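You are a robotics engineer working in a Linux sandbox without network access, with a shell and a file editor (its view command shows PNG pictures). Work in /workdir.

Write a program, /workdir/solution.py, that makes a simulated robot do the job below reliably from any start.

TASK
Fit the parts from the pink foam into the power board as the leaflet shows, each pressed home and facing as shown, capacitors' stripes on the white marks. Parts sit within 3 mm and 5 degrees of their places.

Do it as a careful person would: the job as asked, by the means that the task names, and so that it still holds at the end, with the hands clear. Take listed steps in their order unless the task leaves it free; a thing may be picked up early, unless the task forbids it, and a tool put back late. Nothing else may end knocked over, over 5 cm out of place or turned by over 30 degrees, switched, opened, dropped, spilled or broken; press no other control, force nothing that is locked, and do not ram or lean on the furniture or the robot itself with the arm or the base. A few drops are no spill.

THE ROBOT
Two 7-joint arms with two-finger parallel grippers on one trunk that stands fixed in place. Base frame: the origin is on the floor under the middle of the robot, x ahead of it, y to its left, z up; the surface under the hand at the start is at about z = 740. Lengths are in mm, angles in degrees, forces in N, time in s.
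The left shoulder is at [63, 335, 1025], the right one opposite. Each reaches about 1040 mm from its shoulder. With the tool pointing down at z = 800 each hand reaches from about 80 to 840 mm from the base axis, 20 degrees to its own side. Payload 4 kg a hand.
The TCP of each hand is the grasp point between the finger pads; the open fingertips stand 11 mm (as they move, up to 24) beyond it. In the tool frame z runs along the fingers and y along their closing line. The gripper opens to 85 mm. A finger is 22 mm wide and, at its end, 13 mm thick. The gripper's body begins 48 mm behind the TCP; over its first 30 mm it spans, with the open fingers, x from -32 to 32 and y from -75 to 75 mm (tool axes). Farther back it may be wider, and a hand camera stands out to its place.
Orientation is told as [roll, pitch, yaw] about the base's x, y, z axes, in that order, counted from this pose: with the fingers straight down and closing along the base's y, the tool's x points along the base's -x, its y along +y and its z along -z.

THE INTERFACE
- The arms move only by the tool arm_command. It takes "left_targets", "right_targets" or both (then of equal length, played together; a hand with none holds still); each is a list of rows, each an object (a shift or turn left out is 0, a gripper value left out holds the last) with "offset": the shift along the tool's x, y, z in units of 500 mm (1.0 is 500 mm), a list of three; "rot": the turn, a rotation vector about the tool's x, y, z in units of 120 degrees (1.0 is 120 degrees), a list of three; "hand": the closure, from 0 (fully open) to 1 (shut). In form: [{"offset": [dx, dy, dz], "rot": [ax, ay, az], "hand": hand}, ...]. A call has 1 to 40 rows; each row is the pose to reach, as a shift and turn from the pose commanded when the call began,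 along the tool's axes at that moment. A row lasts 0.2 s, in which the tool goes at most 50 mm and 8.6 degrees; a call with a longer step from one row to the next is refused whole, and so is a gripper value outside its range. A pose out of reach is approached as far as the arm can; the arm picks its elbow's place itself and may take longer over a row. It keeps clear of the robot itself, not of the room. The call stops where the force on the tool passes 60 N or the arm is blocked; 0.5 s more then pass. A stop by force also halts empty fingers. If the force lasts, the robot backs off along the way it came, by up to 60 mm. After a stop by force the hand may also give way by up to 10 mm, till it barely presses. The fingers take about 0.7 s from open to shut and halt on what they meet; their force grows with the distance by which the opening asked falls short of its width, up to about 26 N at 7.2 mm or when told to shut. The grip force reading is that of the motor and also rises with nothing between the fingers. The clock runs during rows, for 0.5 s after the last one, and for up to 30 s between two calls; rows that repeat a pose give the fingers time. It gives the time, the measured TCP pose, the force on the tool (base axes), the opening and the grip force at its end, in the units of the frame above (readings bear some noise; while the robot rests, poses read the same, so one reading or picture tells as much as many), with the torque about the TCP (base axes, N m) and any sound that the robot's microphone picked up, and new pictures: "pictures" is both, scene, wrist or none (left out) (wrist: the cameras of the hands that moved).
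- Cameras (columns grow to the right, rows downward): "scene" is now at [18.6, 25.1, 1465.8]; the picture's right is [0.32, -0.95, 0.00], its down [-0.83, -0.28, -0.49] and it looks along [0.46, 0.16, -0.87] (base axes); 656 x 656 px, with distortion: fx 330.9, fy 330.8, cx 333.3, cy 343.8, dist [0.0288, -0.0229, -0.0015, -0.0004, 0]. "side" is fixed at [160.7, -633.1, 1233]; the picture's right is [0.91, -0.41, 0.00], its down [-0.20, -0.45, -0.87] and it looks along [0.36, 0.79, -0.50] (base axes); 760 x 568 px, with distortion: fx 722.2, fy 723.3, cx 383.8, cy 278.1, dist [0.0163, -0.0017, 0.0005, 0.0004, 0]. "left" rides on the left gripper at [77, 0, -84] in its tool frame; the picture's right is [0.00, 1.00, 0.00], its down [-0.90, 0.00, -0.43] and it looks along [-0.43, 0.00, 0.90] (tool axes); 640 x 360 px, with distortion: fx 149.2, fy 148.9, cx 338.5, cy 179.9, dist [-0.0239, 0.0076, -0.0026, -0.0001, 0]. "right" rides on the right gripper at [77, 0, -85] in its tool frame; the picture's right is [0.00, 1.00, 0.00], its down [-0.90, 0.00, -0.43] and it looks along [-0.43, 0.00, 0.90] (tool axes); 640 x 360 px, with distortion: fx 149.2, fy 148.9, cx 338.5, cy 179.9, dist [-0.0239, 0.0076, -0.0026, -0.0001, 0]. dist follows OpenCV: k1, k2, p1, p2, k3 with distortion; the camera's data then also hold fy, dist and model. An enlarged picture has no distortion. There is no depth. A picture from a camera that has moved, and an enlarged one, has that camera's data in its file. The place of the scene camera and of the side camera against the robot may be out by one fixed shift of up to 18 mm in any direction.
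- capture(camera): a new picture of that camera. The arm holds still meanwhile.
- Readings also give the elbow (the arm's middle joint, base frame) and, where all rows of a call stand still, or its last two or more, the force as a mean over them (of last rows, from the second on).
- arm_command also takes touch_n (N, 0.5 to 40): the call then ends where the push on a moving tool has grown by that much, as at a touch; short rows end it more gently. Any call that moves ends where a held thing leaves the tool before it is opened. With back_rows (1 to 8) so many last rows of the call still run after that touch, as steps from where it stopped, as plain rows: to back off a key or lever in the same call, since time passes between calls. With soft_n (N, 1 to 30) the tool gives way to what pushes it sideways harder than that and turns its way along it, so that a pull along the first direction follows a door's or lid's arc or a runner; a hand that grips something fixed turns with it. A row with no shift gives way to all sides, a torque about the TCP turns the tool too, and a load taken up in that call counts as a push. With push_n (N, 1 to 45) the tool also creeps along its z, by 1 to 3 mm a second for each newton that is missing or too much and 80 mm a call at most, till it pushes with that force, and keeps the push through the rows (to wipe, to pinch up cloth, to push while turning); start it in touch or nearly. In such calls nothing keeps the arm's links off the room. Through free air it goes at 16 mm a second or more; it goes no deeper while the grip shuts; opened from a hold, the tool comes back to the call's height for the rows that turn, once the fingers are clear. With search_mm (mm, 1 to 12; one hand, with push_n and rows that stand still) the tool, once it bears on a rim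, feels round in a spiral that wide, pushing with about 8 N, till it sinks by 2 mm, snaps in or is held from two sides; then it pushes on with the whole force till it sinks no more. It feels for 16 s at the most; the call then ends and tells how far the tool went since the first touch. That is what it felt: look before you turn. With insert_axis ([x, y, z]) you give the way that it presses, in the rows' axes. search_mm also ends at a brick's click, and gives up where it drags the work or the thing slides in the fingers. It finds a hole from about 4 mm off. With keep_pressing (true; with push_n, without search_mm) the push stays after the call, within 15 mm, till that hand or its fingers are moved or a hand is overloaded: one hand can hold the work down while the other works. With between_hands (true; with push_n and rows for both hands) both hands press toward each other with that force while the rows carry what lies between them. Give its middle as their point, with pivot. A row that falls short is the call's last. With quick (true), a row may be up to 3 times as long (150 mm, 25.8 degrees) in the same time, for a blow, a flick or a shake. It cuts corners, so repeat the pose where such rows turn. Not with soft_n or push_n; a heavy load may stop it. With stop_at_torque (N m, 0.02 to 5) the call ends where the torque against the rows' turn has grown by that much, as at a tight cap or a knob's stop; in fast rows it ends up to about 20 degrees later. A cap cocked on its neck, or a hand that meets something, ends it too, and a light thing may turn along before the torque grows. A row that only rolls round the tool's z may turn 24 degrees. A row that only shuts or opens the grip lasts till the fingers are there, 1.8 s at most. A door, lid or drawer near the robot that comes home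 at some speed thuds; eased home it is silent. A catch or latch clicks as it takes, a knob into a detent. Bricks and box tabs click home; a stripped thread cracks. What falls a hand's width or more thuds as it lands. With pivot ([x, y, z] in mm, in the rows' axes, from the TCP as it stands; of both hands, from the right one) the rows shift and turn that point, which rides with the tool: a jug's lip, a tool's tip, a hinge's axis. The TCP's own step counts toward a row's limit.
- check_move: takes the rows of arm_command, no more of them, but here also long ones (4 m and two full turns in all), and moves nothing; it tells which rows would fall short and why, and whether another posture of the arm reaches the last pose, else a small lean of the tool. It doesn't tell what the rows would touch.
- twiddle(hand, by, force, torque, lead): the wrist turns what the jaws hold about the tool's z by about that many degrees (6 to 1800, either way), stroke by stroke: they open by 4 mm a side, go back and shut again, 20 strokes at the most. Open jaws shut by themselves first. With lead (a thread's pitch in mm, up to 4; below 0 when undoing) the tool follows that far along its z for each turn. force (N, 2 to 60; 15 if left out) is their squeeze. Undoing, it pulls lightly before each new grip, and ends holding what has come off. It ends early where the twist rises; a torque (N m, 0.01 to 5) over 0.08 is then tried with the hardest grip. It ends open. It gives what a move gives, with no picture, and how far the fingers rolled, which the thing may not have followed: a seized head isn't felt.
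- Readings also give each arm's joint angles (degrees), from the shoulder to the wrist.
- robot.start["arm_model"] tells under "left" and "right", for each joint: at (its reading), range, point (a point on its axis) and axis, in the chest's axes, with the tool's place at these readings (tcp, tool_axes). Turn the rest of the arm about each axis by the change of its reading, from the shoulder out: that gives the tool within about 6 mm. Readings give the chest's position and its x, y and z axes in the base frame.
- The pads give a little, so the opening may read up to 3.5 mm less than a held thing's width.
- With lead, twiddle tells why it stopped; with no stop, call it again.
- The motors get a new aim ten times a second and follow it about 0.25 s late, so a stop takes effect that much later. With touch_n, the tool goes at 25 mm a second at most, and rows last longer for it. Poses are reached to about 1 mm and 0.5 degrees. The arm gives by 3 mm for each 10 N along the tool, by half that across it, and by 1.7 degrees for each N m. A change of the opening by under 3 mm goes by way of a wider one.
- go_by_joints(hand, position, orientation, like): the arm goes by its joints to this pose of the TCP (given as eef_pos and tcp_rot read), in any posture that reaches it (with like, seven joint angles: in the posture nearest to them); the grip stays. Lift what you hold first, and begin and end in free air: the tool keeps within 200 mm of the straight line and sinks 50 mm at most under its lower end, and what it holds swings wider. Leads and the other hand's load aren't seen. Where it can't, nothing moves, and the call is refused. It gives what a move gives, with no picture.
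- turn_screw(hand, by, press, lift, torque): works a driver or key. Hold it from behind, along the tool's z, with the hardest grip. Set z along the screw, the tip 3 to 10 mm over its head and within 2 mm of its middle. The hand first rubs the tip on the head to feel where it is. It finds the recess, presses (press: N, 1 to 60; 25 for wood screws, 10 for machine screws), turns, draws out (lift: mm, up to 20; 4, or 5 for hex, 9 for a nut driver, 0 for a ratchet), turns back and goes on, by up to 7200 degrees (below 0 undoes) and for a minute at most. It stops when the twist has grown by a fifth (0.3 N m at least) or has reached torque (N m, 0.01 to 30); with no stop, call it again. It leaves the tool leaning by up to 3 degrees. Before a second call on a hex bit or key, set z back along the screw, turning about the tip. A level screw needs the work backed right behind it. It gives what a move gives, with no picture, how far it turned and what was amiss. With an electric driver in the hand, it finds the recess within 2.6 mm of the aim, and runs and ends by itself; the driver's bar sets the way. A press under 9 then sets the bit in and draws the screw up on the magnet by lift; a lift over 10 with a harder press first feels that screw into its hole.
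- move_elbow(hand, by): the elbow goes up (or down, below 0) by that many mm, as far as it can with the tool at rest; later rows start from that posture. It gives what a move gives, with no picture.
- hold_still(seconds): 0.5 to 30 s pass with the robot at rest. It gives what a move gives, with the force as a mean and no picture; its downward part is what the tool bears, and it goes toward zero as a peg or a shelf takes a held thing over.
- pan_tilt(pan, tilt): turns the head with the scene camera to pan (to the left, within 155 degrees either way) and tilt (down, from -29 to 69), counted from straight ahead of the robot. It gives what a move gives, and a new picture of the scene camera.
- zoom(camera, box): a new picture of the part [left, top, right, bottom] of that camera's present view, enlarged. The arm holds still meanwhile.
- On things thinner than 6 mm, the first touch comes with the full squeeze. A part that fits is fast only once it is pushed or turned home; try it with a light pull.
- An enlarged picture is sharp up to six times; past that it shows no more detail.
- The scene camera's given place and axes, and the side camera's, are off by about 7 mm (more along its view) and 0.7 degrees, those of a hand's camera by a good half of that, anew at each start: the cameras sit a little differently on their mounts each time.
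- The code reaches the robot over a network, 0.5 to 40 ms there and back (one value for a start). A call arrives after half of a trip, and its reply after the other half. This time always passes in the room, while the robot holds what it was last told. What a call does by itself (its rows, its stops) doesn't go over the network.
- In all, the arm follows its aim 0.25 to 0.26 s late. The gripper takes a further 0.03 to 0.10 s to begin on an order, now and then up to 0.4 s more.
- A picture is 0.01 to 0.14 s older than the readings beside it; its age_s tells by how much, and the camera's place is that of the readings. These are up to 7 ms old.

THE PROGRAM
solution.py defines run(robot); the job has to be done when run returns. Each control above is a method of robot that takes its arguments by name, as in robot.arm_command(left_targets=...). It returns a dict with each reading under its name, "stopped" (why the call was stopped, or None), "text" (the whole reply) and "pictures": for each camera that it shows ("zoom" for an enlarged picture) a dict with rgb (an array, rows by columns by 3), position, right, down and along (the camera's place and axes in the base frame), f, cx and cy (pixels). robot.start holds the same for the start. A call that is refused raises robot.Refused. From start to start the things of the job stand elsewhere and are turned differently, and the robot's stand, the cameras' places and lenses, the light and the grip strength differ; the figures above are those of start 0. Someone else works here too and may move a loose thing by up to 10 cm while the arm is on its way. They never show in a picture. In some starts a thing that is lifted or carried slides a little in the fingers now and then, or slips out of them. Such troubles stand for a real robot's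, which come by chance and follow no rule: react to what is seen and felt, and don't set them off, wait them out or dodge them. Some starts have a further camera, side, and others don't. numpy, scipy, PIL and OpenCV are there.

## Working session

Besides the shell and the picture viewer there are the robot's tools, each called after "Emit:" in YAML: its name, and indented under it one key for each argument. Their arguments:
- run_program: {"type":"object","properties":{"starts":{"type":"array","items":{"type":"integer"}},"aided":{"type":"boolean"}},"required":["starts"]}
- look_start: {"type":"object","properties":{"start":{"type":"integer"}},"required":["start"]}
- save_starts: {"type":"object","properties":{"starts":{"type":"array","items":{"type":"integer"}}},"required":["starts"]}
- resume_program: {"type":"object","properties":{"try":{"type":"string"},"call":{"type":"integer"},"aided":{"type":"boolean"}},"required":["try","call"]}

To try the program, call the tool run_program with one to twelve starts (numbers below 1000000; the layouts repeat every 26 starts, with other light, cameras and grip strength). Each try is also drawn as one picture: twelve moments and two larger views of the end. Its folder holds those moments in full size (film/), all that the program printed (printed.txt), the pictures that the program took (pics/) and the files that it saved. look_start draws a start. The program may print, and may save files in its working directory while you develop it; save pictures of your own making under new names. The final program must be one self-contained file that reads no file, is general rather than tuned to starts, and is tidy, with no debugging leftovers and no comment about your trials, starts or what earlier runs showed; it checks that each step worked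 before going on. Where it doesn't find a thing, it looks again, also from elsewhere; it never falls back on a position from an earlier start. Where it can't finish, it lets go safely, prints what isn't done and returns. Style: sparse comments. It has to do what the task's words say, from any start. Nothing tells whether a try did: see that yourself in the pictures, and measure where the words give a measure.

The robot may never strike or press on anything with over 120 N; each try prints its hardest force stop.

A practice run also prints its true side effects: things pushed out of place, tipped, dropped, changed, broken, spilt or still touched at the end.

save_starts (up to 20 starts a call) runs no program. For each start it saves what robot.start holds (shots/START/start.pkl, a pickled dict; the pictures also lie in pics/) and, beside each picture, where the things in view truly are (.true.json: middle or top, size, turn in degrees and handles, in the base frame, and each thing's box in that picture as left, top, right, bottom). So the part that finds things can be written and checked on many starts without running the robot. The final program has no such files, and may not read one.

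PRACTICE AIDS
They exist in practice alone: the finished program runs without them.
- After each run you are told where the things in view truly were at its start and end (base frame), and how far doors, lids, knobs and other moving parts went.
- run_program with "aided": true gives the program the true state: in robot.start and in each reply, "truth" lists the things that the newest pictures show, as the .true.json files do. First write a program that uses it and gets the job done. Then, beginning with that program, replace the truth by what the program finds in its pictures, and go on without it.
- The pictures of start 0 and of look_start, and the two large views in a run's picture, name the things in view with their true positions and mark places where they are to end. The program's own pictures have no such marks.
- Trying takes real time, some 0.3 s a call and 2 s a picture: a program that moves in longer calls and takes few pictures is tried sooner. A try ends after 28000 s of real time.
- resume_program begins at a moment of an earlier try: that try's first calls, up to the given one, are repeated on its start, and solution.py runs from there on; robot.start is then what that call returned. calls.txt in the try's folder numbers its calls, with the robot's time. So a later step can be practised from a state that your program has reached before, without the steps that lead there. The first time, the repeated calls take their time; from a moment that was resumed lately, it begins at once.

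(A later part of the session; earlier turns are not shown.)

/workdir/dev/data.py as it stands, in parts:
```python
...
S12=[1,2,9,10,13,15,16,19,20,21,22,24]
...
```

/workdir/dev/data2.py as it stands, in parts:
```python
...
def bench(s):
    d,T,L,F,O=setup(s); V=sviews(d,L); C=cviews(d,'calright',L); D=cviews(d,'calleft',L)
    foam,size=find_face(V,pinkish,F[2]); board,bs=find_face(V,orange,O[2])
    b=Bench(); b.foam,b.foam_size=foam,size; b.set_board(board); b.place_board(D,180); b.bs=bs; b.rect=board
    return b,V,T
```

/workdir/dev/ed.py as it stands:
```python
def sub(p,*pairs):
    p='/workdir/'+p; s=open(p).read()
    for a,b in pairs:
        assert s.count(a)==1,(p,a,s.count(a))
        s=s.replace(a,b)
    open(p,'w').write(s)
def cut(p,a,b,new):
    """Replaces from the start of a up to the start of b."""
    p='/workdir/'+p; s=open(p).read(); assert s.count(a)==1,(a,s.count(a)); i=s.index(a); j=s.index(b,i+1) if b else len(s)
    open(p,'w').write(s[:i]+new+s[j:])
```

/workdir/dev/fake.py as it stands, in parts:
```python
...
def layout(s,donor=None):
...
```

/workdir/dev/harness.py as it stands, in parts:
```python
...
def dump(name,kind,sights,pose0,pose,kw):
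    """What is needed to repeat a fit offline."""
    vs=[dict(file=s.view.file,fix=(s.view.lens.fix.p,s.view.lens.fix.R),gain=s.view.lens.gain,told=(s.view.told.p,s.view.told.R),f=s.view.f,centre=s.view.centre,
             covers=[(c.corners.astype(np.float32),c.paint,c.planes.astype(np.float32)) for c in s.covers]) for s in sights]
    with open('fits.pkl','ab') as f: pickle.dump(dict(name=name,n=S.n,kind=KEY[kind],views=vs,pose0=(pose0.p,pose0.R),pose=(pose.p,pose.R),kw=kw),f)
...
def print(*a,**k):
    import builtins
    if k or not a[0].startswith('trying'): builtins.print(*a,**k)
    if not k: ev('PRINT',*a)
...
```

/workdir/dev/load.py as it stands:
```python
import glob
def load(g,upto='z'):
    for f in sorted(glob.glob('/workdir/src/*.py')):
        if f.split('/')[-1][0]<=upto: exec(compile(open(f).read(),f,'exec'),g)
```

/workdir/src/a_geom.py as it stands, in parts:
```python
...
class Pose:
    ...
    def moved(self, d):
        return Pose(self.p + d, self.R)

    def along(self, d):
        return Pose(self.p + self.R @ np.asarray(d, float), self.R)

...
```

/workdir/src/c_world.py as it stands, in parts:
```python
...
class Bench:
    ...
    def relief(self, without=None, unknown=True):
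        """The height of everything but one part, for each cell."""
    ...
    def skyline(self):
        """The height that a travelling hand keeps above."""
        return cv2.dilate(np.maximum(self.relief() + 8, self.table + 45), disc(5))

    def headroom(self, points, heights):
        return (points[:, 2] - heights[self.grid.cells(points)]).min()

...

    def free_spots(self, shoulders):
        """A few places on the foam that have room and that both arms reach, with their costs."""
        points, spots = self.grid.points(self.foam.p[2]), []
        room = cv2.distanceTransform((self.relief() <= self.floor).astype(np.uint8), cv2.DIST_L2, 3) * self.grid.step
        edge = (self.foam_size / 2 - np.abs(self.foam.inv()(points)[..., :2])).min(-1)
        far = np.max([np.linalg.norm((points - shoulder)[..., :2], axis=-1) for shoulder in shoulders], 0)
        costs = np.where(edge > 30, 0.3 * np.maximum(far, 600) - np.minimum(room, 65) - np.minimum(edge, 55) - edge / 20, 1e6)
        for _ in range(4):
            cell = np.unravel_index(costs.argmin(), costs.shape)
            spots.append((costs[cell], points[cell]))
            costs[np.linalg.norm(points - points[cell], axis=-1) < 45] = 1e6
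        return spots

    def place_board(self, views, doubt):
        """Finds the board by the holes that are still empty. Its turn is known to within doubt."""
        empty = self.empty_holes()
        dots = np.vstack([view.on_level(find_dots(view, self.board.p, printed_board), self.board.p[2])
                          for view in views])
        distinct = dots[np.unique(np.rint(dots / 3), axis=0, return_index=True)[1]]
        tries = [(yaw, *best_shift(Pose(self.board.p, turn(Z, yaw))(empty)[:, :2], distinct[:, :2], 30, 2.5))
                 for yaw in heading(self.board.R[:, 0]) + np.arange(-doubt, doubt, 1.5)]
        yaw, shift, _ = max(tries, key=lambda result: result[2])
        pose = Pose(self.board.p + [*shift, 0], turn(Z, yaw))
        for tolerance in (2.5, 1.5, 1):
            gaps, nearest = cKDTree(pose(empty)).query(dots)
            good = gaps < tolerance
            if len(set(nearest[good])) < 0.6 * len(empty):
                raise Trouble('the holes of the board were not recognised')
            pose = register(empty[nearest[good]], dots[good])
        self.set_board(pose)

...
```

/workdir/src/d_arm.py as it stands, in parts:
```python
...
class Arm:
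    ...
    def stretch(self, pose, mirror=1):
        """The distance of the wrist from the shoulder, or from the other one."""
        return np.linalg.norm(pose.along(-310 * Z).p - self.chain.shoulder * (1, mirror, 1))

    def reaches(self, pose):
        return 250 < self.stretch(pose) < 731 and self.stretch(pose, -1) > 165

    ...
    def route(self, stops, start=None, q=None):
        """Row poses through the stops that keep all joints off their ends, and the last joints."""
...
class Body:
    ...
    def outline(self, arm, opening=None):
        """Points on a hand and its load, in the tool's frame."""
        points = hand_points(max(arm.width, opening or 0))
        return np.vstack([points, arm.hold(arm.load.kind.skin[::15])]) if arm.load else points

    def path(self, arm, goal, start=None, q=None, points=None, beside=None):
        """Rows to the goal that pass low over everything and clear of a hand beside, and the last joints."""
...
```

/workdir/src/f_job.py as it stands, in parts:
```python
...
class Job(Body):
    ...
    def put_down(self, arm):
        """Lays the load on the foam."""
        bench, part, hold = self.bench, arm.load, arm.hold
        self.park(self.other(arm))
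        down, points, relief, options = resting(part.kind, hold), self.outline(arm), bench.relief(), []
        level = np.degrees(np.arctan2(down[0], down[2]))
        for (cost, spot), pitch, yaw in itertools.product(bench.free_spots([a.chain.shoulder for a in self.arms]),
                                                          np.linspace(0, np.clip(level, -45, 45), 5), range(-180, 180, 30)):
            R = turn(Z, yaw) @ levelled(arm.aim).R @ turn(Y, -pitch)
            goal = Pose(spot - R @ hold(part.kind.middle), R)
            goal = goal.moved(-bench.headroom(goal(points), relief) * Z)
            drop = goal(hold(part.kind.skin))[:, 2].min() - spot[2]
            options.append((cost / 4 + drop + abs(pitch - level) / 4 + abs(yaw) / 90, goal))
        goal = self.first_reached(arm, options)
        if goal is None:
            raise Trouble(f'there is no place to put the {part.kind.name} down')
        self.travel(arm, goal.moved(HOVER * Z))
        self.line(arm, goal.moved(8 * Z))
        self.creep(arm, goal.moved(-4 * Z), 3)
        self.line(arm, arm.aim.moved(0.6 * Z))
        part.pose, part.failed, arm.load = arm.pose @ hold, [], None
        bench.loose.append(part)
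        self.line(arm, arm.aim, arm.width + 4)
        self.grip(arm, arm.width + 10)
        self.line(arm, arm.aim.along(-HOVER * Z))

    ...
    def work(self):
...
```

```bash
cd /workdir && cat src/c_fit.py; cat dev/harness.py
```

```text
# ---------------------------------------------------------------- fitting models to pictures

RANDOM = np.random.default_rng(0)
SLANTS, CHANCE = 8, 0.12
BOUNCES = np.log([(1, 1, 1), (1, 1, 1), (0.88, 1.02, 1.1), (1.28, 0.86, 0.87), (1.2, 1.0, 0.7)])


def colour_bins(rgb):
    coarse = (np.sqrt(np.clip(rgb, 0, 255) + 20.0) * 2.9 - 12.9).astype(np.int32)
    return (coarse[..., 0] * 36 + coarse[..., 1]) * 36 + coarse[..., 2]


def density(rgb):
    counts = np.bincount(colour_bins(rgb).ravel(), minlength=36 ** 3).astype(np.float32)
    return ndimage.gaussian_filter(counts.reshape(36, 36, 36), 0.55, truncate=2).ravel() / max(counts.sum(), 1)


def paint_density(colour, darkest, gloss, n=80000):
    shade = 1.25 * darkest ** RANDOM.random((n, 1))
    shade[::6] = 1.25 * darkest * RANDOM.uniform(0.45, 1, shade[::6].shape)
    tint = RANDOM.normal(0, 0.025, (n, 3)) + BOUNCES[RANDOM.integers(0, len(BOUNCES), n)] * RANDOM.random((n, 1)) ** 2
    matt = shade * colour * np.exp(tint * np.clip(1.6 - shade, 0.5, 1.2))
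    sheen = gloss * shade ** 0.4 * np.exp(tint + RANDOM.normal(0, 0.85, (n, 1)))
    return density((matt ** 2.2 + sheen ** 2.2) ** (1 / 2.2) + RANDOM.normal(0, 2.5, (n, 3)))


DENSITY = {name: paint_density(*paint) for name, paint in PAINTS.items()}


def surroundings(pixels):
    """The density of colours that are no part: those given, also in shadow, and a little of any."""
    pixels = pixels[::max(len(pixels) // 4000, 1)]
    return density(np.vstack([pixels, pixels, pixels * 0.8, pixels * 0.6])) + 3e-5


def likeness(bins, paints, background, rivals=()):
    """From -1 to 1: how much more the pixels look like one of the paints than like the background or a rival."""
    own = np.max([DENSITY[paint][bins] for paint in paints], 0)
    other = np.max([background[bins]] + [DENSITY[paint][bins] for paint in rivals], 0)
    return (own - other) / (own + other)


def blur(image, pixels):
    return cv2.GaussianBlur(image, (0, 0), max(pixels, 0.3))


class Window:
    """A small square picture from the eye, centred on a target, with step mm to a pixel there."""

    def __init__(self, eye, target, reach, step, right=None):
        along = unit(target - eye)
        right = np.cross(along, Z if abs(along[2]) < 0.8 else X) if right is None else right
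        self.right = right = unit(right - along * (along @ right))
        self.eye, self.step, self.half = eye, step, int(reach / step)
        self.size, self.range = 2 * self.half + 1, np.linalg.norm(target - eye)
        f = self.range / step
        K = np.array([[f, 0, self.half], [0, f, self.half], [0, 0, 1]]) @ [right, np.cross(along, right), along]
        self.matrix, self.to_ray = np.c_[K, -K @ eye], np.linalg.inv(K)

    def draw(self, solids):
        """For each pixel the inverse depth, the index of the solid in front (else -1) and its normal."""
        n = self.size
        near, owner, normal = np.zeros((n, n), np.float32), np.full((n, n), -1), np.zeros((n, n, 3), np.float32)
        for index, solid in enumerate(solids):
            q = solid.corners @ self.matrix[:, :3].T + self.matrix[:, 3]
            low, high = np.zeros(2, int), np.full(2, n)
            if q[:, 2].min() > 1:
                uv = q[:, :2] / q[:, 2:]
                low, high = np.clip(uv.min(0), 0, n).astype(int), np.clip(uv.max(0) + 1, 0, n).astype(int)
            above = solid.planes[:, :3] @ self.eye + solid.planes[:, 3] + 1e-7
            front = above > 0
            if (low >= high).any() or not front.any():
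                continue
            a, b, c = (-(solid.planes[:, :3] @ self.to_ray).T / above).astype(np.float32)[..., None, None]
            u, v = (np.arange(low[k], high[k], dtype=np.float32) for k in (0, 1))
            s = a * u + (b * v[:, None] + c)
            enter, cut = s[front], np.s_[low[1]:high[1], low[0]:high[0]]
            first = enter.min(0)
            hit = (first > s[~front].max(0)) & (first > near[cut])
            near[cut][hit], owner[cut][hit] = first[hit], index
            normal[cut][hit] = solid.planes[front, :3][enter[:, hit].argmin(0)]
        return near, owner, normal


def slopes(image):
    return cv2.Sobel(image, -1, 1, 0), cv2.Sobel(image, -1, 0, 1)


def stencil(kind, eye, band, count, step, covers=(), right=None):
    """Probes of a part seen from the eye (in its frame): place, channel and signed weight. Also how rich the view is.

    Channel 0 tells edges, 1 any paint of the part, and the next ones one paint each. The last ones
    tell edges by their slant, and are used if the picture's right is given.
    """
    window = Window(eye, kind.middle, 1.08 * kind.radius + 2.5 * band, step, right)
    near, owner, normal = window.draw(kind.solids)
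    paint = np.array([kind.paints.index(solid.paint) for solid in kind.solids] + [-1])[owner]
    patch = 2 * paint + np.array([solid in kind.marks for solid in kind.solids] + [False])[owner]
    edges = np.zeros(near.shape, np.float32)
    for a, b in ((np.s_[1:], np.s_[:-1]), (np.s_[:, 1:], np.s_[:, :-1])):
        jump = np.abs(near[a] - near[b]) * window.range ** 2 > 1.5 + 3 * step
        edge = (patch[a] != patch[b]) | jump | (paint[a] >= 0) & ((normal[a] * normal[b]).sum(-1) < 0.8)
        edges[a] = np.maximum(edges[a], edge)
        edges[b] = np.maximum(edges[b], edge)
    wide = band / step
    inside = (owner >= 0).astype(np.float32)
    layers = [blur(edges, 0.4 * wide), inside] + [(paint == k).astype(np.float32) for k in range(len(kind.paints))]
    weights = np.array([layer - share * blur(layer, wide) for layer, share in zip(layers, [1] + [0.9] * 9)])
    weights[0] *= 0.5 * np.abs(weights[1:]).sum() / np.abs(weights[0]).sum() if right is None else 1.5 * wide
    spread = (blur(near, wide) + 1e-9 / window.range) / (blur(inside, wide) + 1e-9)
    near = np.where(owner >= 0, near, spread)
    total = np.abs(weights).sum()
    if covers:
        front, cover, _ = window.draw(covers)
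        clutter = np.array([solid.paint != 'ground' for solid in covers] + [False])[cover]
        hidden = ((front > near) | clutter & (owner < 0)).astype(np.uint8)
        weights *= cv2.dilate(hidden, np.ones((2 * int(wide / 2) + 3,) * 2)) == 0
    sums = np.cumsum(np.abs(weights), dtype=float)
    picks = np.searchsorted(sums, (np.arange(count) + RANDOM.random(count)) * sums[-1] / count)
    channel, v, u = np.unravel_index(np.minimum(picks, len(sums) - 1), weights.shape)
    points = eye + np.c_[u, v, np.ones(count)] @ window.to_ray.T / near[v, u, None]
    weight = np.sign(weights[channel, v, u]) * sums[-1] / total / count
    if right is not None:
        du, dv = slopes(blur(edges, 1))
        slant = np.arctan2(blur(2 * du * dv, 0.7 * wide), blur(du * du - dv * dv, 0.7 * wide))[v, u] / (2 * np.pi)
        channel = np.where(channel, channel, len(layers) + np.rint(slant * SLANTS) % SLANTS)
    probes = [part.astype(np.float32) for part in (np.c_[points, np.ones(count)].T, channel, weight)]
    return probes, total * step ** 2 / (30 * band * kind.radius)


class Sight:
    """What one view shows around a point, in the channels of a kind's stencils."""

    def __init__(self, view, kind, centre, slack=6, others=()):
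        self.view, self.kind = view, kind
        scale = view.scale(centre)
        reach = 1.25 * kind.radius + slack + 6
        self.window = window = Window(view.pose.p, centre, reach, max(0.9 / scale, reach / 85))
        H, size = view.matrix[:, :3] @ window.to_ray, (window.size,) * 2
        warp = lambda image, **border: cv2.warpPerspective(
            image, H, size, flags=cv2.INTER_LINEAR | cv2.WARP_INVERSE_MAP, **border)
        self.rgb = warp(blur(view.rgb, 0.4 * window.step * scale), borderMode=cv2.BORDER_REPLICATE)
        seen = warp(np.ones(view.rgb.shape[:2], np.float32)) > 0.99
        self.covers = view.covers + list(others)
        far = np.hypot(*(np.indices(size) - window.half)) * window.step > kind.radius + slack / 2
        bins, around = colour_bins(self.rgb), far & seen
        for paint in kind.paints:
            alike = around & (DENSITY[paint][bins] > 2e-4)
            if alike.sum() < 0.25 * around.sum():
                around &= ~alike
        background = surroundings(self.rgb[around])
        du, dv = slopes(blur(np.log(self.rgb + np.float32(25)), 0.7))
        across = np.array([np.sqrt(((du * np.cos(a) + dv * np.sin(a)) ** 2).mean(-1))
                           for a in np.arange(SLANTS) * np.pi / SLANTS])
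        edges = np.vstack([across.max(0)[None], (across - np.roll(across, SLANTS // 2, 0)).clip(0)])
        edges = 2 * edges / (edges + 0.25) - 1
        maps = [edges[0], likeness(bins, kind.paints, background)]
        maps += [likeness(bins, [paint], background, [p for p in kind.paints if p != paint and {p, paint} != {'white', 'metal'}])
                 for paint in kind.paints] + list(edges[1:])
        seen[[0, -1]] = seen[:, [0, -1]] = False
        self.maps, self.seen = np.array(maps, np.float32), seen

    def soften(self, mm):
        self.stack = np.vstack([blur(layer, mm / self.window.step) * self.seen for layer in self.maps])

    def probes(self, pose, band, count):
        """The stencil of the part at a pose. Readies the picture for it."""
        back, band = pose.inv(), max(band, 1.6 * self.window.step)
        self.soften(0.3 * band)
        return stencil(self.kind, back(self.window.eye), band, count, max(band / 2.5, self.kind.radius / 45),
                       [solid.placed(back) for solid in self.covers], back.R @ self.window.right)

    def score(self, frames, points, channel, weight):
        """How well the probes agree with the picture, for each of the 4 x 4 frames."""
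        q = (self.window.matrix @ frames).astype(np.float32) @ points
        v = np.clip(q[:, 1] / q[:, 2], 0, self.window.size - 1) + channel * self.window.size
        return (cv2.remap(self.stack, q[:, 0] / q[:, 2], v, cv2.INTER_LINEAR) * weight).sum(-1)


def frames_of(kind, turns, middles):
    frames = np.tile(np.eye(4), (len(middles), 1, 1))
    frames[:, :3, :3], frames[:, :3, 3] = turns, middles - turns @ kind.middle
    return frames


def sphere(n):
    z, a = 1 - (2 * np.arange(n) + 1) / n, np.arange(n) * np.pi * (3 - 5 ** 0.5)
    return np.c_[np.sqrt(1 - z * z) * np.cos(a), np.sqrt(1 - z * z) * np.sin(a), z]


DIRECTIONS = sphere(200)


def rough_score(kind, sights, turns, middles):
    band = 1 + kind.radius / 16
    if kind.stencils is None:
        made = [stencil(kind, kind.middle + 280 * d, band, 160, kind.radius / 26)[0] for d in DIRECTIONS]
        kind.stencils = [np.array(part) for part in zip(*made)]
    frames, total = frames_of(kind, turns, middles), 0
    for sight in sights:
        pick = (((sight.window.eye - middles)[:, None] @ turns)[:, 0] @ DIRECTIONS.T).argmax(1)
        total += sight.score(frames, *(part[pick] for part in kind.stencils))
    return total / len(sights)


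def search(kind, sights, spot, floor, n=2400):
    """The best pose of a part near a spot, with no other guess. floor gives the height that bears it."""
    for sight in sights:
        sight.soften(0.6 + kind.radius / 50)
    rests = Rotation.from_rotvec([[0, 0, 0], [180, 0, 0], [0, 90, 0], [0, -90, 0]] + 2 * [[90, 0, 0], [-90, 0, 0]],
                                 degrees=True)[RANDOM.integers(0, 8, n)]
    spin = lambda: Rotation.from_rotvec(RANDOM.uniform(0, 2 * np.pi, (n, 1)) * Z)
    turns = (spin() * (rests * spin() if kind.rolls else rests)).as_matrix()
    odd = np.arange(n) % 3 == 0
    turns[odd] = Rotation.from_quat(RANDOM.normal(size=(odd.sum(), 4))).as_matrix()
    middles = spot + RANDOM.normal(0, 1 + kind.radius / 6, (n, 3))
    drop = -(turns[:, 2] @ (kind.hull.corners - kind.middle).T).min(1)
    levels = floor(middles + RANDOM.normal(0, 8, (n, 3)))
    sunk = (turns[:, 2, 2] > 0.9) * RANDOM.choice([0, PIN], n)
    middles[:, 2] = levels + drop - sunk + odd * RANDOM.uniform(0, 4, n)
    scores = rough_score(kind, sights, turns, middles)
    for keep, brood, size in ((90, 10, 1.0), (50, 14, 0.75), (24, 22, 0.55), (12, 30, 0.4), (5, 50, 0.25)):
        order, kept = np.argsort(-scores)[:600], []
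        while len(order) and len(kept) < keep:
            kept.append(order[0])
            alike = np.einsum('nij,ij->n', turns[order], turns[order[0]]) > 1 + 2 * np.cos(np.radians(18))
            order = order[~alike | (np.linalg.norm(middles[order] - middles[order[0]], axis=1) > 4)]
        parents = np.repeat(kept, brood)
        twist = Rotation.from_rotvec(RANDOM.normal(0, size, (len(parents), 3)) * [7, 7, 10], degrees=True)
        new = twist.as_matrix() @ turns[parents], middles[parents] + RANDOM.normal(0, size * (1 + kind.radius / 20), (len(parents), 3))
        scores = np.r_[scores[kept], rough_score(kind, sights, *new)]
        turns, middles = np.vstack([turns[kept], new[0]]), np.vstack([middles[kept], new[1]])
    frame = frames_of(kind, turns, middles)[scores.argmax()]
    return Pose(frame[:3, 3], frame[:3, :3]), scores.max()


SPREAD, FINE = (2, 2, 2, 6, 6, 8), (0.4, 0.4, 0.4, 1, 1, 1)


def refine(kind, sights, pose, spread=SPREAD, axes=np.eye(3), bands=(2.0, 1.2, 0.8), pull=0.002, least_shown=0.75):
    """Improves a pose by the cross-entropy method. spread is its doubt along and about the axes."""
    spread, start = np.array(spread, float), pose(kind.middle)
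    mean, cover = np.zeros(6), np.eye(6)

    def frames(x):
        twist = Rotation.from_rotvec((x[:, 3:] * spread[3:]) @ axes.T, degrees=True).as_matrix()
        return frames_of(kind, twist @ pose.R, start + (x[:, :3] * spread[:3]) @ axes.T)

    def pose_at(x):
        frame = frames(x[None])[0]
        return Pose(frame[:3, 3], frame[:3, :3])

    for band in bands:
        probes = [sight.probes(pose_at(mean), band, 1800 // (len(sights) + 1) + 200)[0] for sight in sights]
        shown = max(sum(np.abs(weight).sum() for _, _, weight in probes), least_shown * len(sights))
        agree = lambda f: sum(sight.score(f, *probe) for sight, probe in zip(sights, probes)) / shown
        for _ in range(5):
            x = RANDOM.normal(size=(40, 6)) @ np.linalg.cholesky(cover).T
            x = mean + np.vstack([x, -x])
            best = x[np.argsort(pull * (x ** 2).sum(1) - agree(frames(x)))[:14]]
            cover = 0.45 * cover + 0.55 * (best - mean).T @ (best - mean) / len(best) + 1e-5 * np.eye(6)
            mean = best.mean(0)
        cover = 1.5 * cover
    return pose_at(mean), float(agree(frames(mean[None]))[0])


def lookalikes(kind, pose, turns_over):
    """Poses in which the part fills nearly the same room."""
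    spins = [turn(Z, a) for a in (range(0, 360, 45) if kind.rolls else (0, 180) if kind.faces else (0,))]
    if turns_over:
        size, swaps = kind.high - kind.low, []
        for R in Rotation.create_group('O').as_matrix():
            if np.abs(np.abs(R) @ size - size).max() < 0.25 * size.max() and \
                    not any(np.allclose(R, other @ turn(Z, 180)) or kind.rolls and np.allclose(R @ Z, other @ Z)
                            for other in swaps):
                swaps.append(R)
        spins = [swap @ spin for swap in swaps for spin in spins]
    return [pose @ Pose(kind.middle - R @ kind.middle, R) for R in spins]


def evidence(kind, sights, pose):
    """How much of a part the pictures bear out, beyond chance."""
    frames, total = frames_of(kind, pose.R[None], pose(kind.middle)[None]), 0
    for sight in sights:
        probes, richness = sight.probes(pose, 1.0, 4000)
        total += richness * (sight.score(frames, *probes)[0] - CHANCE * np.abs(probes[2]).sum())
    return total / len(sights)


def cross_spins(kind, sights, pose):
    """The four spins of a can in which the cross on its top lies as in the pictures, if it is seen."""
    spins, darkness = np.arange(-44, 45, 2), 0
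    angles, radii = np.radians(spins[:, None, None] + np.arange(45, 360, 90)[:, None]), np.linspace(0.2, 0.6, 7) * kind.high[1]
    arms = np.stack([radii * np.cos(angles), radii * np.sin(angles), 0 * radii * angles + kind.height], -1)
    shifts = np.array(list(itertools.product(*[np.linspace(-0.75, 0.75, 7)] * 2, [0])))
    for sight in sights:
        if angle(sight.window.eye - pose(kind.height * Z), pose.R[:, 2]) < 68:
            grey, scale = np.log(sight.view.rgb[..., 1] + np.float32(25)), sight.view.scale(pose.p)
            ridges = np.clip(blur(grey, 0.5 * scale) - blur(grey, 0.12 * scale), -0.1, 0.1)
            uv = sight.view.project(pose(arms.reshape(-1, 3) + shifts[:, None])).astype(np.float32)
            found = cv2.remap(ridges, uv, None, cv2.INTER_LINEAR).reshape(len(shifts), len(spins), -1).mean(-1).max(0)
            darkness = darkness + found - np.median(found)
    if np.max(darkness) < 0.025:
        return []
    return [pose @ Pose(R=turn(Z, spins[darkness.argmax()] + a)) for a in (0, 90, 180, 270)]


def settle(kind, sights, pose, turns_over=True, trust=0.0, spread=SPREAD, axes=np.eye(3), **options):
    """The best fit from a pose and its lookalikes, its score, and by how much it beats those that face otherwise.

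    Fits near the pose have a lead of trust.
    """
    def ranked(fits):
        lead = lambda other: trust * (differ(kind, pose, other) < 40) / (1 + (pose.gap(other)[0] / 4) ** 2)
        least = max(score for _, score in fits) - 0.12
        return sorted(((other, evidence(kind, sights, other) + lead(other)) for other, score in fits if score > least),
                      key=lambda fit: -fit[1])

    shakes = RANDOM.normal(size=(3, 6)).clip(-1.5, 1.5) * spread
    starts = lookalikes(kind, pose, turns_over) + [
        pose.turned(from_rotvec(axes @ x[3:]), pose(kind.middle)).moved(axes @ x[:3]) for x in (*shakes, *-shakes)]
    fits, spread = ranked([refine(kind, sights, start, spread, axes, (2.0, 1.2), **options) for start in starts]), 0.4 * np.array(spread)
    best, score = refine(kind, sights, fits[0][0], np.maximum(spread, FINE), axes, (1.1, 0.8), **options)
    spins = cross_spins(kind, sights, best) if kind.rolls else []
    if spins:
        fits = ranked([refine(kind, sights, spin, FINE, axes, (0.9,), **options) for spin in spins])
        best = fits[0][0]
    return best, score, fits[0][1] - max((merit for other, merit in fits if differ(kind, best, other) > 50), default=0)


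def differ(kind, a, b):
    """The angle between two poses of a part, but for a half turn that changes nothing."""
    return min(a.gap(b)[1], 180 if kind.faces else a.gap(b @ Pose(R=turn(Z, 180)))[1])
"""Development harness: runs the job with logging and fit overlays."""
import sys, os, time, pickle, traceback; sys.path.insert(0,'/workdir/dev')
import load, spy
load.load(globals())
np.set_printoptions(precision=1,suppress=True,linewidth=200)
KEY={k:n for n,k in KINDS.items()}
_run=run; S=None; COUNT=[0]; CTX=[]; SHOTS=[]
def ev(*a):
    S.log('>>',*a)
    with open('events.txt','a') as f: print('#%d'%S.n,*a,file=f)
def ov(sight,kind,pose,label,size=200):
    view=sight.view; reach=kind.radius*1.25+4
    w=Window(view.pose.p,pose(kind.middle),reach,reach/(size//2)*0.9999)
    im=cv2.warpPerspective(view.rgb,view.matrix[:,:3]@w.to_ray,(w.size,)*2,flags=cv2.INTER_CUBIC|cv2.WARP_INVERSE_MAP)
    near,owner,normal=w.draw([s.placed(pose) for s in kind.solids])
    e=np.zeros(near.shape,bool)
    for a,b in((np.s_[1:],np.s_[:-1]),(np.s_[:,1:],np.s_[:,:-1])):
        e[a]|=(owner[a]!=owner[b])|((owner[a]>=0)&((normal[a]*normal[b]).sum(-1)<0.8))
    im[e]=(im[e]*0.5+np.array([255,0,255])*0.5).astype(np.uint8)
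    cv2.putText(im,label,(2,12),0,0.4,(0,0,0),3); cv2.putText(im,label,(2,12),0,0.4,(255,255,255),1)
    return im[:size,:size]
def dump(name,kind,sights,pose0,pose,kw):
    """What is needed to repeat a fit offline."""
    vs=[dict(file=s.view.file,fix=(s.view.lens.fix.p,s.view.lens.fix.R),gain=s.view.lens.gain,told=(s.view.told.p,s.view.told.R),f=s.view.f,centre=s.view.centre,
             covers=[(c.corners.astype(np.float32),c.paint,c.planes.astype(np.float32)) for c in s.covers]) for s in sights]
    with open('fits.pkl','ab') as f: pickle.dump(dict(name=name,n=S.n,kind=KEY[kind],views=vs,pose0=(pose0.p,pose0.R),pose=(pose.p,pose.R),kw=kw),f)
_settle=settle
def settle(kind,sights,pose,turns_over=True,*a_,**kw):
    kw.update(zip(('trust','spread','axes'),a_))
    t=time.process_time(); r=_settle(kind,sights,pose,turns_over,**kw); name=CTX[-1]
    d=pose.inv()@r[0]
    ev(' fit',name,KEY[kind],'score %.2f margin %.2f'%r[1:],'mid',r[0](kind.middle),'z',(r[0].R[:,2]*10),'d',d(kind.middle)-kind.middle,rotvec(d.R),'cpu %.1f'%(time.process_time()-t))
    os.makedirs('fit',exist_ok=True)
    cv2.imwrite('fit/%04d_%s_%s.jpg'%(S.n,name,KEY[kind]),np.hstack([ov(s,kind,r[0],'%d %s %.2f %.2f'%(S.n,name[:4],*r[1:])) for s in sights])[...,::-1])
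    dump(name,kind,sights,pose,r[0],dict(kw,turns_over=turns_over))
    return r
_refine=refine
def refine(kind,sights,pose,*a,**kw):
    r=_refine(kind,sights,pose,*a,**kw)
    if CTX and sys._getframe(1).f_code.co_name in('pick','has_slid'):
        name=sys._getframe(1).f_code.co_name; d=pose.inv()@r[0]
        ev(' fit',name,KEY[kind],'score %.2f'%r[1],'d',d(kind.middle)-kind.middle,rotvec(d.R))
        os.makedirs('fit',exist_ok=True)
        cv2.imwrite('fit/%04d_%s_%s.jpg'%(S.n,name,KEY[kind]),np.hstack([ov(s,kind,r[0],'%d %s %.2f'%(S.n,name[:4],r[1])) for s in sights])[...,::-1])
        dump(name,kind,sights,pose,r[0],kw)
    return r
_view=View.__init__
def view_init(self,picture,*a,**k): _view(self,picture,*a,**k); self.file=S.zooms if S else 0
View.__init__=view_init
def wrapm(name,after=None):
    fn=getattr(Job,name)
    def w(self,*a,**k):
        if name=='fetch' and (COUNT[0]>TROUBLES or time.time()-S.t0>SECONDS): raise Enough()
        CTX.append(name); S.tag=name
        try: r=fn(self,*a,**k)
        except Trouble as e:
            if not getattr(e,'told',0): ev('TROUBLE in',name,type(e).__name__,e); e.told=1; COUNT[0]+=1
            raise
        finally: CTX.pop()
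        if after: after(self,r,*a,**k)
        return r
    setattr(Job,name,w)
def stock(j,r,views):
    pickle.dump({a.side:(a.lens.fix.p,a.lens.fix.R,a.lens.gain) for a in j.arms},open('lens.pkl','wb'))
    b=j.bench; ev('stock',len(b.loose),'foam',b.foam.p,b.foam_size,'board',b.board.p,'%.1f'%heading(b.board.R[:,0]),'table %.1f'%b.table,' '.join('%s%.2f%s'%(KEY[p.kind],p.score,p.middle.round().astype(int)) for p in b.loose),'cpu %.0f'%time.process_time())
    g=Grid(b.foam.p+[0,60,0],(300,480),1.0); acc=np.zeros(g.shape+(3,),np.float32); wt=np.zeros(g.shape,np.float32)
    for v in views:
        f=v.flatten(v.rgb,g,748); m=v.flatten((~v.silhouette(v.covers,5)).astype(np.float32),g,748)>.99
        ww=(m*np.exp(-(np.linalg.norm(g.points(740)-v.pose.p,axis=-1)-300)/8)).astype(np.float32); acc+=f*ww[...,None]; wt+=ww
    im=(acc/np.maximum(wt,1e-35)[...,None]).astype(np.uint8)
    for p in b.loose: cv2.polylines(im,[cv2.convexHull(((p.hull.corners[:,:2]-g.low)/g.step).astype(np.int32))],True,(255,0,255),1)
    im=np.rot90(im,1)[:,::-1].copy()
    for p in b.loose:
        c=(p.middle[:2]-g.low)/g.step; cv2.putText(im,KEY[p.kind],(int(g.shape[0]-c[1])+12,int(g.shape[1]-c[0])-8),0,.45,(255,255,255),1)
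    cv2.imwrite('stock_%04d.jpg'%S.n,im[...,::-1])
    cv2.imwrite('relief_%04d.png'%S.n,np.rot90(np.clip((b.relief()-b.table)*1.5,0,255).astype(np.uint8),1)[:,::-1])
def planned(j,g,part,*a_):
    b=j.bench
    with open('plans.pkl','ab') as f: pickle.dump(dict(n=S.n,foam=(b.foam.p,b.foam.R),size=b.foam_size,board=(b.board.p,b.board.R),table=b.table,tall=cv2.imencode('.png',np.clip(b.tall,0,255).astype(np.uint8))[1],
        parts=[(KEY[p.kind],p.pose.p,p.pose.R) for p in b.loose],which=b.loose.index(part),fitted=list(b.fitted),arms=[(a.q,a.aim.p,a.aim.R) for a in j.arms],a=a_),f)
    ev('plan',KEY[part.kind],'NONE' if g is None else f'{g.role} {g.arm.side} cost {g.cost:.1f} tilt {angle(g.pose.R[:,2],-Z):.0f} w {g.width:.1f}/{g.opening:.0f} at {g.pose.p}')
class Enough(Exception): pass
def fitted(j,r,index):
    ev('== fit',index,KEY[SLOTS[index][0]],'DONE' if index in j.bench.fitted else 'not yet','clock',S.clock,'cpu %.0f'%time.process_time(),'q3',j.left.q[2],j.right.q[2])
    if len(j.bench.fitted)>=LIMIT: raise Enough()
def held(j,r,*a):
    for arm in j.arms:
        if arm.load: ev(' held',arm.side,'w',arm.width,'at',arm.hold.p,'z',arm.hold.R[:,2]*10)
wrapm('take_stock',stock); wrapm('plan',planned); wrapm('fit',fitted); wrapm('pick',held); wrapm('hand_over',held)
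_bs=best_shift
def best_shift(m,f,*a):
    r=_bs(m,f,*a)
    if sys._getframe(1).f_code.co_name=='check_holes': ev(' dots',len(m),len(f),r[1])
    return r
_ch=Job.check_holes
def ch(self,index,view):
    p=self.bench.board.p.copy(); r=_ch(self,index,view); ev(' holes',r,self.bench.board.p-p); return r
Job.check_holes=ch
_creep=Job.creep
def cr(self,arm,goal,*a):
    r=_creep(self,arm,goal,*a); ev(' creep',CTX[-1],'short %.1f'%r,'err',arm.pose.p-goal.p); return r
Job.creep=cr
wrapm('insert',lambda j,r,arm,index: ev(' insert',r,arm.side,'part at',j.bench.slot(index).inv()((arm.pose@arm.hold).p),S.last))
for n in('prepare','inspect','put_down','measure','present','press','let_go','search_again','make_room','fetch','meeting','drag','stand_back','hold_foam'): wrapm(n)
LIMIT=99; SECONDS=1e9; TROUBLES=99
def print(*a,**k):
    import builtins
    if k or not a[0].startswith('trying'): builtins.print(*a,**k)
    if not k: ev('PRINT',*a)
def run(robot):
    global S
    S=spy.Spy(robot)
    try: _run(S)
    except Enough: pass
    except Exception:
        ev('CRASH',traceback.format_exc()); print('CRASH')
    ev('end clock',S.clock,'real %.0f'%(time.time()-S.t0),'cpu %.0f'%time.process_time())
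```

```bash
cd /workdir && cat dev/fk; cat dev/fake.py; cat dev/replay.py | head -60
```

```text
cd /workdir/dev; A="${@:1:$(($#/2))}"; B="${@:$(($#/2+1))}"; (OMP_NUM_THREADS=1 python3 fake.py $A > /tmp/a.txt 2>&1 &  OMP_NUM_THREADS=1 python3 fake.py $B > /tmp/b.txt 2>&1; wait); cat /tmp/a.txt /tmp/b.txt | uniq -c | sed 's/^ *//; s/ j3.*j5 [-0-9.]*//; s/ [A-Z0-9]*:gR[012]\b//g' | cut -c1-260
"""Kinematic stand-in for the robot, to test planning and routing without vision."""
from data2 import *
import json, collections, traceback
class Refused(Exception): pass
class FakeRobot:
    Refused=Refused
    def __init__(s,start):
        s.start=start; s.ch={h:Chain(start,h) for h in('left','right')}; s.q={h:np.array(start[h+'_joint angles']) for h in s.ch}
        s.aim={h:s.ch[h].forward(s.q[h])[0] for h in s.ch}; s.w={h:85. for h in s.ch}; s.t=0; s.job=None; s.jumps=0; s.ext=[]; s.near=1e9
    def reply(s,text='',stopped=None):
        r={'stopped':stopped,'text':text}
        for h in s.ch:
            p=s.aim[h]; r[h+'_eef_pos']=p.p; r[h+'_tcp_rot']=Rotation.from_matrix(p.R@TOOL_DOWN).as_euler('xyz',degrees=True); r[h+'_joint angles']=s.q[h]; r[h+'_width']=s.w[h]; r[h+'_ft_force']=[0,0,0]
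        return r
    def links(s,h):
        return s.ch[h].links(s.q[h])
    def hands(s,h,pose):
        o='left' if h=='right' else 'right'
        if np.linalg.norm(pose.p-s.aim[o].p)>330: return
        P=(s.aim[o].inv()@pose)(hand_points(s.w[h],np.s_[4:])); B=hand_boxes(s.w[o])
        d=np.linalg.norm(np.maximum(np.maximum(B[:,:,0]-P[:,None],P[:,None]-B[:,:,1]),0),axis=-1).min()
        if d<4: print('   FAKE: hands %.0f'%d,h,pose.p,[f.name for f in traceback.extract_stack()[-7:-3]])
    def arm_command(s,**kw):
        h='left' if 'left_targets' in kw else 'right'; rows=kw[h+'_targets']; base=last=s.aim[h]; s.t+=0.5+0.2*len(rows); assert 0<len(rows)<=40
        for row in rows:
            pose=base@Pose(np.array(row['offset'])*500,from_rotvec(np.array(row['rot'])*120)); d,a=pose.gap(last); assert d<=50 and a<=8.6,(d,a)
            for t in(.5,1):
                mid=Pose(last.p+(pose.p-last.p)*t,from_rotvec(rotvec(pose.R@last.R.T)*t)@last.R); q=s.ch[h].follow(s.q[h],mid)
                if q is None or np.abs(q).max()>175 or q[3]>145 or abs(q[5])>117: print('   FAKE: falls short',h,q,pose.p,[(f.name,f.lineno) for f in traceback.extract_stack()[-6:-2]]); s.aim[h]=last; return s.reply(stopped='short')
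                s.q[h]=q
            last=pose; s.ext.append(s.q[h])
            gap=np.linalg.norm(s.links('left')[:,None]-s.links('right'),axis=-1).min(); s.near=min(s.near,gap); s.hands(h,pose)
        s.aim[h]=last
        if 'hand' in rows[-1]:
            s.w[h]=85*(1-rows[-1]['hand']); j=s.job
            if s.w[h]<1:
                for p in j.bench.loose+[a.load for a in j.arms if a.load]:
                    pose=next((s.aim[a.side]@a.hold for a in j.arms if a.load is p),p.pose); pts=(last.inv()@pose)(p.kind.skin)
                    if np.linalg.norm(pts.mean(0)-[0,0,22])<p.kind.radius+12:
                        m,w,_=contact(pts,fingertip(20))
                        if abs(m)<5: s.w[h]=max(s.w[h],w)
        if 'search_mm' in kw: s.aim[h]=last.moved(-(PIN+2.5)*Z); s.t+=2; return s.reply('snap','sank')
        return s.reply()
    def move_elbow(s,hand,by):
        ch,q=s.ch[hand],s.q[hand]; s.t+=2
        for _ in range(60):
            pose,pts,axes=ch.forward(q); J=np.vstack([np.cross(axes,pose.p-pts).T/300,axes.T]); n=np.linalg.svd(J)[2][-1]
            c=[ch.follow(q+k*n,s.aim[hand]) for k in(3,-3)]; c=[x for x in c if x is not None and np.abs(x).max()<175]
            best=max(c+[q],key=lambda x:ch.forward(x)[1][3][2])
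            if best is q: break
            q=best
        s.q[hand]=q; return s.reply()
    def go_by_joints(s,hand,position,orientation,like):
        s.jumps+=1; print('   FAKE: jump',hand,s.q[hand],s.aim[hand].p); goal=upright(position,orientation[2]); q=np.array(like,float)
        for _ in range(5): q=s.ch[hand].follow(q,goal) if s.ch[hand].follow(q,goal) is not None else q+[0,0,0,0,0,0,20]
        s.q[hand]=q; s.aim[hand]=goal; return s.reply()
class FakeJob(Job):
    def look(s,*a): s.robot.t+=.1
    def look_wide(s,*a): pass
    def recognise(s,*a): pass
    def measure(s,*a): pass
    def check_holes(s,*a): return True
    def search_again(s): s.overview(np.zeros(3))
    def prepare(s,first):
        n=len(s.overview(np.zeros(3))); a=len(s.circle(s.left,s.bench.board.p,CALIBRATION)); s.park(s.left); b=len(s.circle(s.right,s.bench.foam.p,CALIBRATION))
        if (n,a,b)!=(7,6,6): print('   views',n,a,b)
    def plan(s,part,index=None):
        g=Job.plan(s,part,index); s.story.append(KEY[part.kind]+':'+('NONE' if g is None else g.role[0]+g.arm.side[0].upper()+'%.0f'%g.cost)); return g
    def drag(s,part): s.story.append('DRAG'); return Job.drag(s,part)
    def creep(s,arm,goal,touch=5):
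        s.line(arm,goal.moved({2.5:3,3:4,12:5.4,5:0,8:6*(sys._getframe(1).f_code.co_name=='hold_foam')}[touch]*Z),step=3); return 0
    def hold_foam(s,*a):
        t=time.process_time(); r=Job.hold_foam(s,*a); s.story.append('HOLD%d/%.1fs'%(r,time.process_time()-t)); return r
Bench.sights=lambda *a,**k:[1]
def refine(kind,sights,pose,*a,**k): return pose,1
def settle(kind,sights,pose,*a,**k): return pose,1,1
import data; data.refine=refine; data.settle=settle
def layout(s,donor=None):
    B=pickle.load(open(f'/tmp/bench{donor or s}.pkl','rb')); start=pickle.load(open(f'/workdir/shots/{s}/start.pkl','rb'))
    r=FakeRobot(start); job=r.job=FakeJob(r); job.story=[]; foam,board=Pose(*B['foam']),Pose(*B['board']); d=np.zeros(3)
    if donor:
        T=[t for f in glob.glob(f'/workdir/shots/{s}/pics/*.true.json') for j in [json.load(open(f))] for t in (j['things'] if isinstance(j,dict) else j)]
        b=[t for t in T if 'board' in t['name']][0]; board=Pose([*b['centre'][:2],770],turn(Z,b['yaw']))
        d=(np.array([t for t in T if 'rect' in t['name']][0]['centre'])-[20,25,0]-foam.p)*[1,1,0]
    b=job.bench; b.foam,b.foam_size=foam.moved(d),B['size']; b.set_board(board); sh=np.rint(d[1::-1]/2).astype(int); b.tall=np.roll(B['tall'].astype(np.float32),sh,(0,1)); b.bare=np.roll(B['bare'],sh,(0,1))
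    b.loose=[Part(KINDS[k],Pose(p+d,R)) for k,p,R in B['parts']]
    for p in b.loose:
        if not donor and abs(p.pose.R[2,2])<0.15 or donor:
            pts=p.pose(p.kind.skin); p.pose=p.pose.moved(max((b.floor[b.grid.cells(pts)]-pts[:,2])[p.kind.skin[:,2]>0].max(),0)*Z*(abs(p.pose.R[2,2])<0.15)*(np.ptp(b.floor[b.grid.cells(pts)])<1))
    return job
if __name__=='__main__':
    for a in sys.argv[1:]:
        s=int(a); t=time.process_time(); job=layout(s,None if s in S12 else 2); print('==',s,flush=True)
        try: job.work()
        except Trouble as e: print('   stopped',e)
        except Exception: traceback.print_exc()
        E=np.array(job.robot.ext)
        print('  ',len(job.bench.fitted),'t %.0f cpu %.0f'%(job.robot.t,time.process_time()-t),'arms gap %.0f'%job.robot.near,'j3 %.0f..%.0f j5 %.0f..%.0f'%(E[:,2].min(),E[:,2].max(),E[:,4].min(),E[:,4].max()),' '.join(job.story),flush=True)
"""Sets up the kinematic fake in the state of a logged plan: state(run_dir, call)"""
from fake import *
def records(path):
    out=[]
    with open(path,'rb') as f:
        while True:
            try: out.append(pickle.load(f))
            except EOFError: return out
def state(run,call):
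    d='/workdir/runs/'+run; P=[p for p in records(d+'/plans.pkl') if p['n']<=call][-1]
    start=pickle.load(open(d+'/start.pkl','rb')); r=FakeRobot(start); job=r.job=FakeJob(r); job.story=[]; b=job.bench
    b.table=P['table']; b.foam,b.foam_size=Pose(*P['foam']),P['size']; b.set_board(Pose(*P['board'])); b.tall=cv2.imdecode(P['tall'],0).astype(np.float32)
    b.loose=[Part(KINDS[k],Pose(p,R)) for k,p,R in P['parts']]
    b.fitted={i:Part(SLOTS[i][0],b.slot(i)) for i in P['fitted']}
    for arm,(q,p,R) in zip(job.arms,P['arms']):
        pose=Pose(p,R); q=arm.chain.follow(q,pose); r.q[arm.side]=q; r.aim[arm.side]=pose; r.w[arm.side]=60
    job.note(r.reply())
    for arm in job.arms: arm.aim=arm.pose
    return job,b.loose[P['which']],(P['a'] or [None])[0]
```

```bash
cd /workdir/dev && cat > t60.py <<'E'
from fake import *
job=layout(9)
class Stop(Exception): pass
_fr=Job.first_reached
def fr(s,arm,options,points=None):
    g=_fr(s,arm,options,points)
    if g is None and sys._getframe(1).f_code.co_name=='put_down':
        other=s.other(arm); c=collections.Counter()
        print('arm',arm.side,arm.q,arm.aim.p,arm.aim.R[:,2],'other',other.aim.p,'foam',s.bench.foam.p,s.bench.free_spots([a.chain.shoulder for a in s.arms]))
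        for cost,goal in options:
            if not(arm.reaches(goal) and arm.reaches(goal.along(-HOVER*Z))): c['reach']+=1; continue
            rows,q=s.path(arm,goal.moved(HOVER*Z),points=points,beside=other.aim)
            if not rows: c['path']+=1; continue
            if not arm.route([goal],rows[-1],q)[0]: c['route']+=1; continue
            c['links']+=1
        print(c, arm.stretch(arm.aim), s.bench.headroom(arm.aim(s.outline(arm)),s.bench.skyline()))
        pickle.dump((arm.q,arm.aim.p,arm.aim.R),open('/tmp/x.pkl','wb'))
        raise Stop()
    return g
Job.first_reached=fr
try: job.work()
except Stop: print(job.story)
E
OMP_NUM_THREADS=1 timeout 500 python3 t60.py 2>&1 | tail -20
```

```text
arm left [ 28.51  53.37 -34.12  79.53  37.02  54.46 127.85] [468.81 -81.4  801.63] [ 0.08 -0.02 -1.  ] other [ 480. -560.  970.] foam [ 622.   -171.    753.23] [(np.float64(97.34685921841), array([ 580.  , -180.  ,  753.23])), (np.float64(99.25147485323866), array([662.  , -94.  , 753.23])), (np.float64(102.19348504994176), array([ 624.  , -168.  ,  753.23])), (np.float64(106.86138125735452), array([ 660.  , -140.  ,  753.23]))]
Counter({'reach': 240}) 569.908230302551 -9.96085665659848
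['AC:NONE', 'C2:mR4', 'C2:mR4', 'AC:gR4', 'DC:gR2', 'C4:mR3', 'C4:gR1', 'CX:fL3', 'CX:mR4', 'CX:gR1', 'BD:gR2', 'RY:mR6', 'RY:gR1', 'C3:mL7']
```

```bash
cd /workdir/dev && cat ed.py && python3 - <<'E'
from ed import *
cut('src/c_world.py','    def free_spots(self','    def place_board(self','''    def free_spots(self, shoulder):
        """A few places with room, best on the foam and in reach of both arms, with their costs."""
        points, spots = self.grid.points(self.floor), []
        edge = (self.foam_size / 2 - np.abs(self.foam.inv()(points)[..., :2])).min(-1)
        free = self.bare & (self.relief() <= np.where(edge > 0, self.floor, self.table + 1))
        room = cv2.distanceTransform(free.astype(np.uint8), cv2.DIST_L2, 3) * self.grid.step
        own, other = (np.linalg.norm((points - shoulder * (1, side, 1))[..., :2], axis=-1) for side in (1, -1))
        costs = 0.3 * np.maximum(np.maximum(own, other), 600) + 3 * np.abs(own - own.clip(300, 640)) + 20 * (edge < 0)
        costs -= 2 * np.minimum(room, 55) + edge / 10
        for _ in range(4):
            cell = np.unravel_index(costs.argmin(), costs.shape)
            spots.append((costs[cell], points[cell]))
            costs[np.linalg.norm(points - points[cell], axis=-1) < 45] = 1e6
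        return spots

''')
sub('src/f_job.py',('bench.free_spots([a.chain.shoulder for a in self.arms])','bench.free_spots(arm.chain.shoulder)'),('"""Lays the load on the foam."""','"""Lays the load on a free spot."""'))
E
sed -i 's/s.bench.free_spots(\[a.chain.shoulder for a in s.arms\])/s.bench.free_spots(arm.chain.shoulder)/' t60.py
cat > t61.py <<'E'
from fake import *
for s in S12:
    job=layout(s); b=job.bench
    print(s,b.foam.p,[[(int(c),p.astype(int).tolist()) for c,p in b.free_spots(a.chain.shoulder)[:2]] for a in job.arms])
E
OMP_NUM_THREADS=1 python3 t61.py
```

```text
def sub(p,*pairs):
    p='/workdir/'+p; s=open(p).read()
    for a,b in pairs:
        assert s.count(a)==1,(p,a,s.count(a))
        s=s.replace(a,b)
    open(p,'w').write(s)
def cut(p,a,b,new):
    """Replaces from the start of a up to the start of b."""
    p='/workdir/'+p; s=open(p).read(); assert s.count(a)==1,(a,s.count(a)); i=s.index(a); j=s.index(b,i+1) if b else len(s)
    open(p,'w').write(s[:i]+new+s[j:])
1 [ 425.   -170.    752.84] [[(63, [394, -108, 752]), (64, [386, -168, 752])], [(63, [394, -108, 752]), (63, [388, -170, 752])]]
2 [ 424.   -120.    753.18] [[(63, [394, -140, 753]), (63, [394, -56, 753])], [(63, [394, -140, 753]), (63, [394, -56, 753])]]
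9 [ 622.   -171.    753.23] [[(109, [504, 98, 740]), (124, [504, 144, 740])], [(87, [582, -96, 753]), (96, [582, -142, 753])]]
10 [ 372.   -120.    752.97] [[(63, [338, -190, 752]), (65, [406, -162, 752])], [(63, [338, -190, 752]), (64, [406, -162, 752])]]
13 [424.   -20.   753.27] [[(63, [396, -38, 753]), (63, [394, 46, 753])], [(63, [396, -38, 753]), (63, [394, 46, 753])]]
15 [474.   -20.   753.41] [[(60, [470, -58, 753]), (63, [442, 42, 753])], [(60, [470, -58, 753]), (63, [442, 42, 753])]]
16 [ 573.   -119.    753.16] [[(66, [532, -44, 753]), (75, [532, -90, 753])], [(66, [532, -44, 753]), (75, [532, -90, 753])]]
19 [524.   -70.   752.99] [[(63, [494, -4, 752]), (63, [490, -80, 752])], [(63, [494, -4, 752]), (63, [492, -80, 752])]]
20 [ 424.   -170.    753.19] [[(63, [394, -106, 753]), (64, [386, -168, 753])], [(63, [394, -106, 753]), (64, [386, -168, 753])]]
21 [ 372.   -119.    752.83] [[(63, [344, -138, 752]), (63, [342, -56, 752])], [(63, [344, -138, 752]), (63, [342, -56, 752])]]
22 [ 475.   -120.64  753.18] [[(63, [444, -56, 753]), (63, [442, -126, 753])], [(63, [444, -56, 753]), (63, [442, -126, 753])]]
24 [ 423.32 -219.34  753.09] [[(63, [394, -154, 753]), (73, [384, -198, 753])], [(63, [394, -154, 753]), (74, [384, -198, 753])]]
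```

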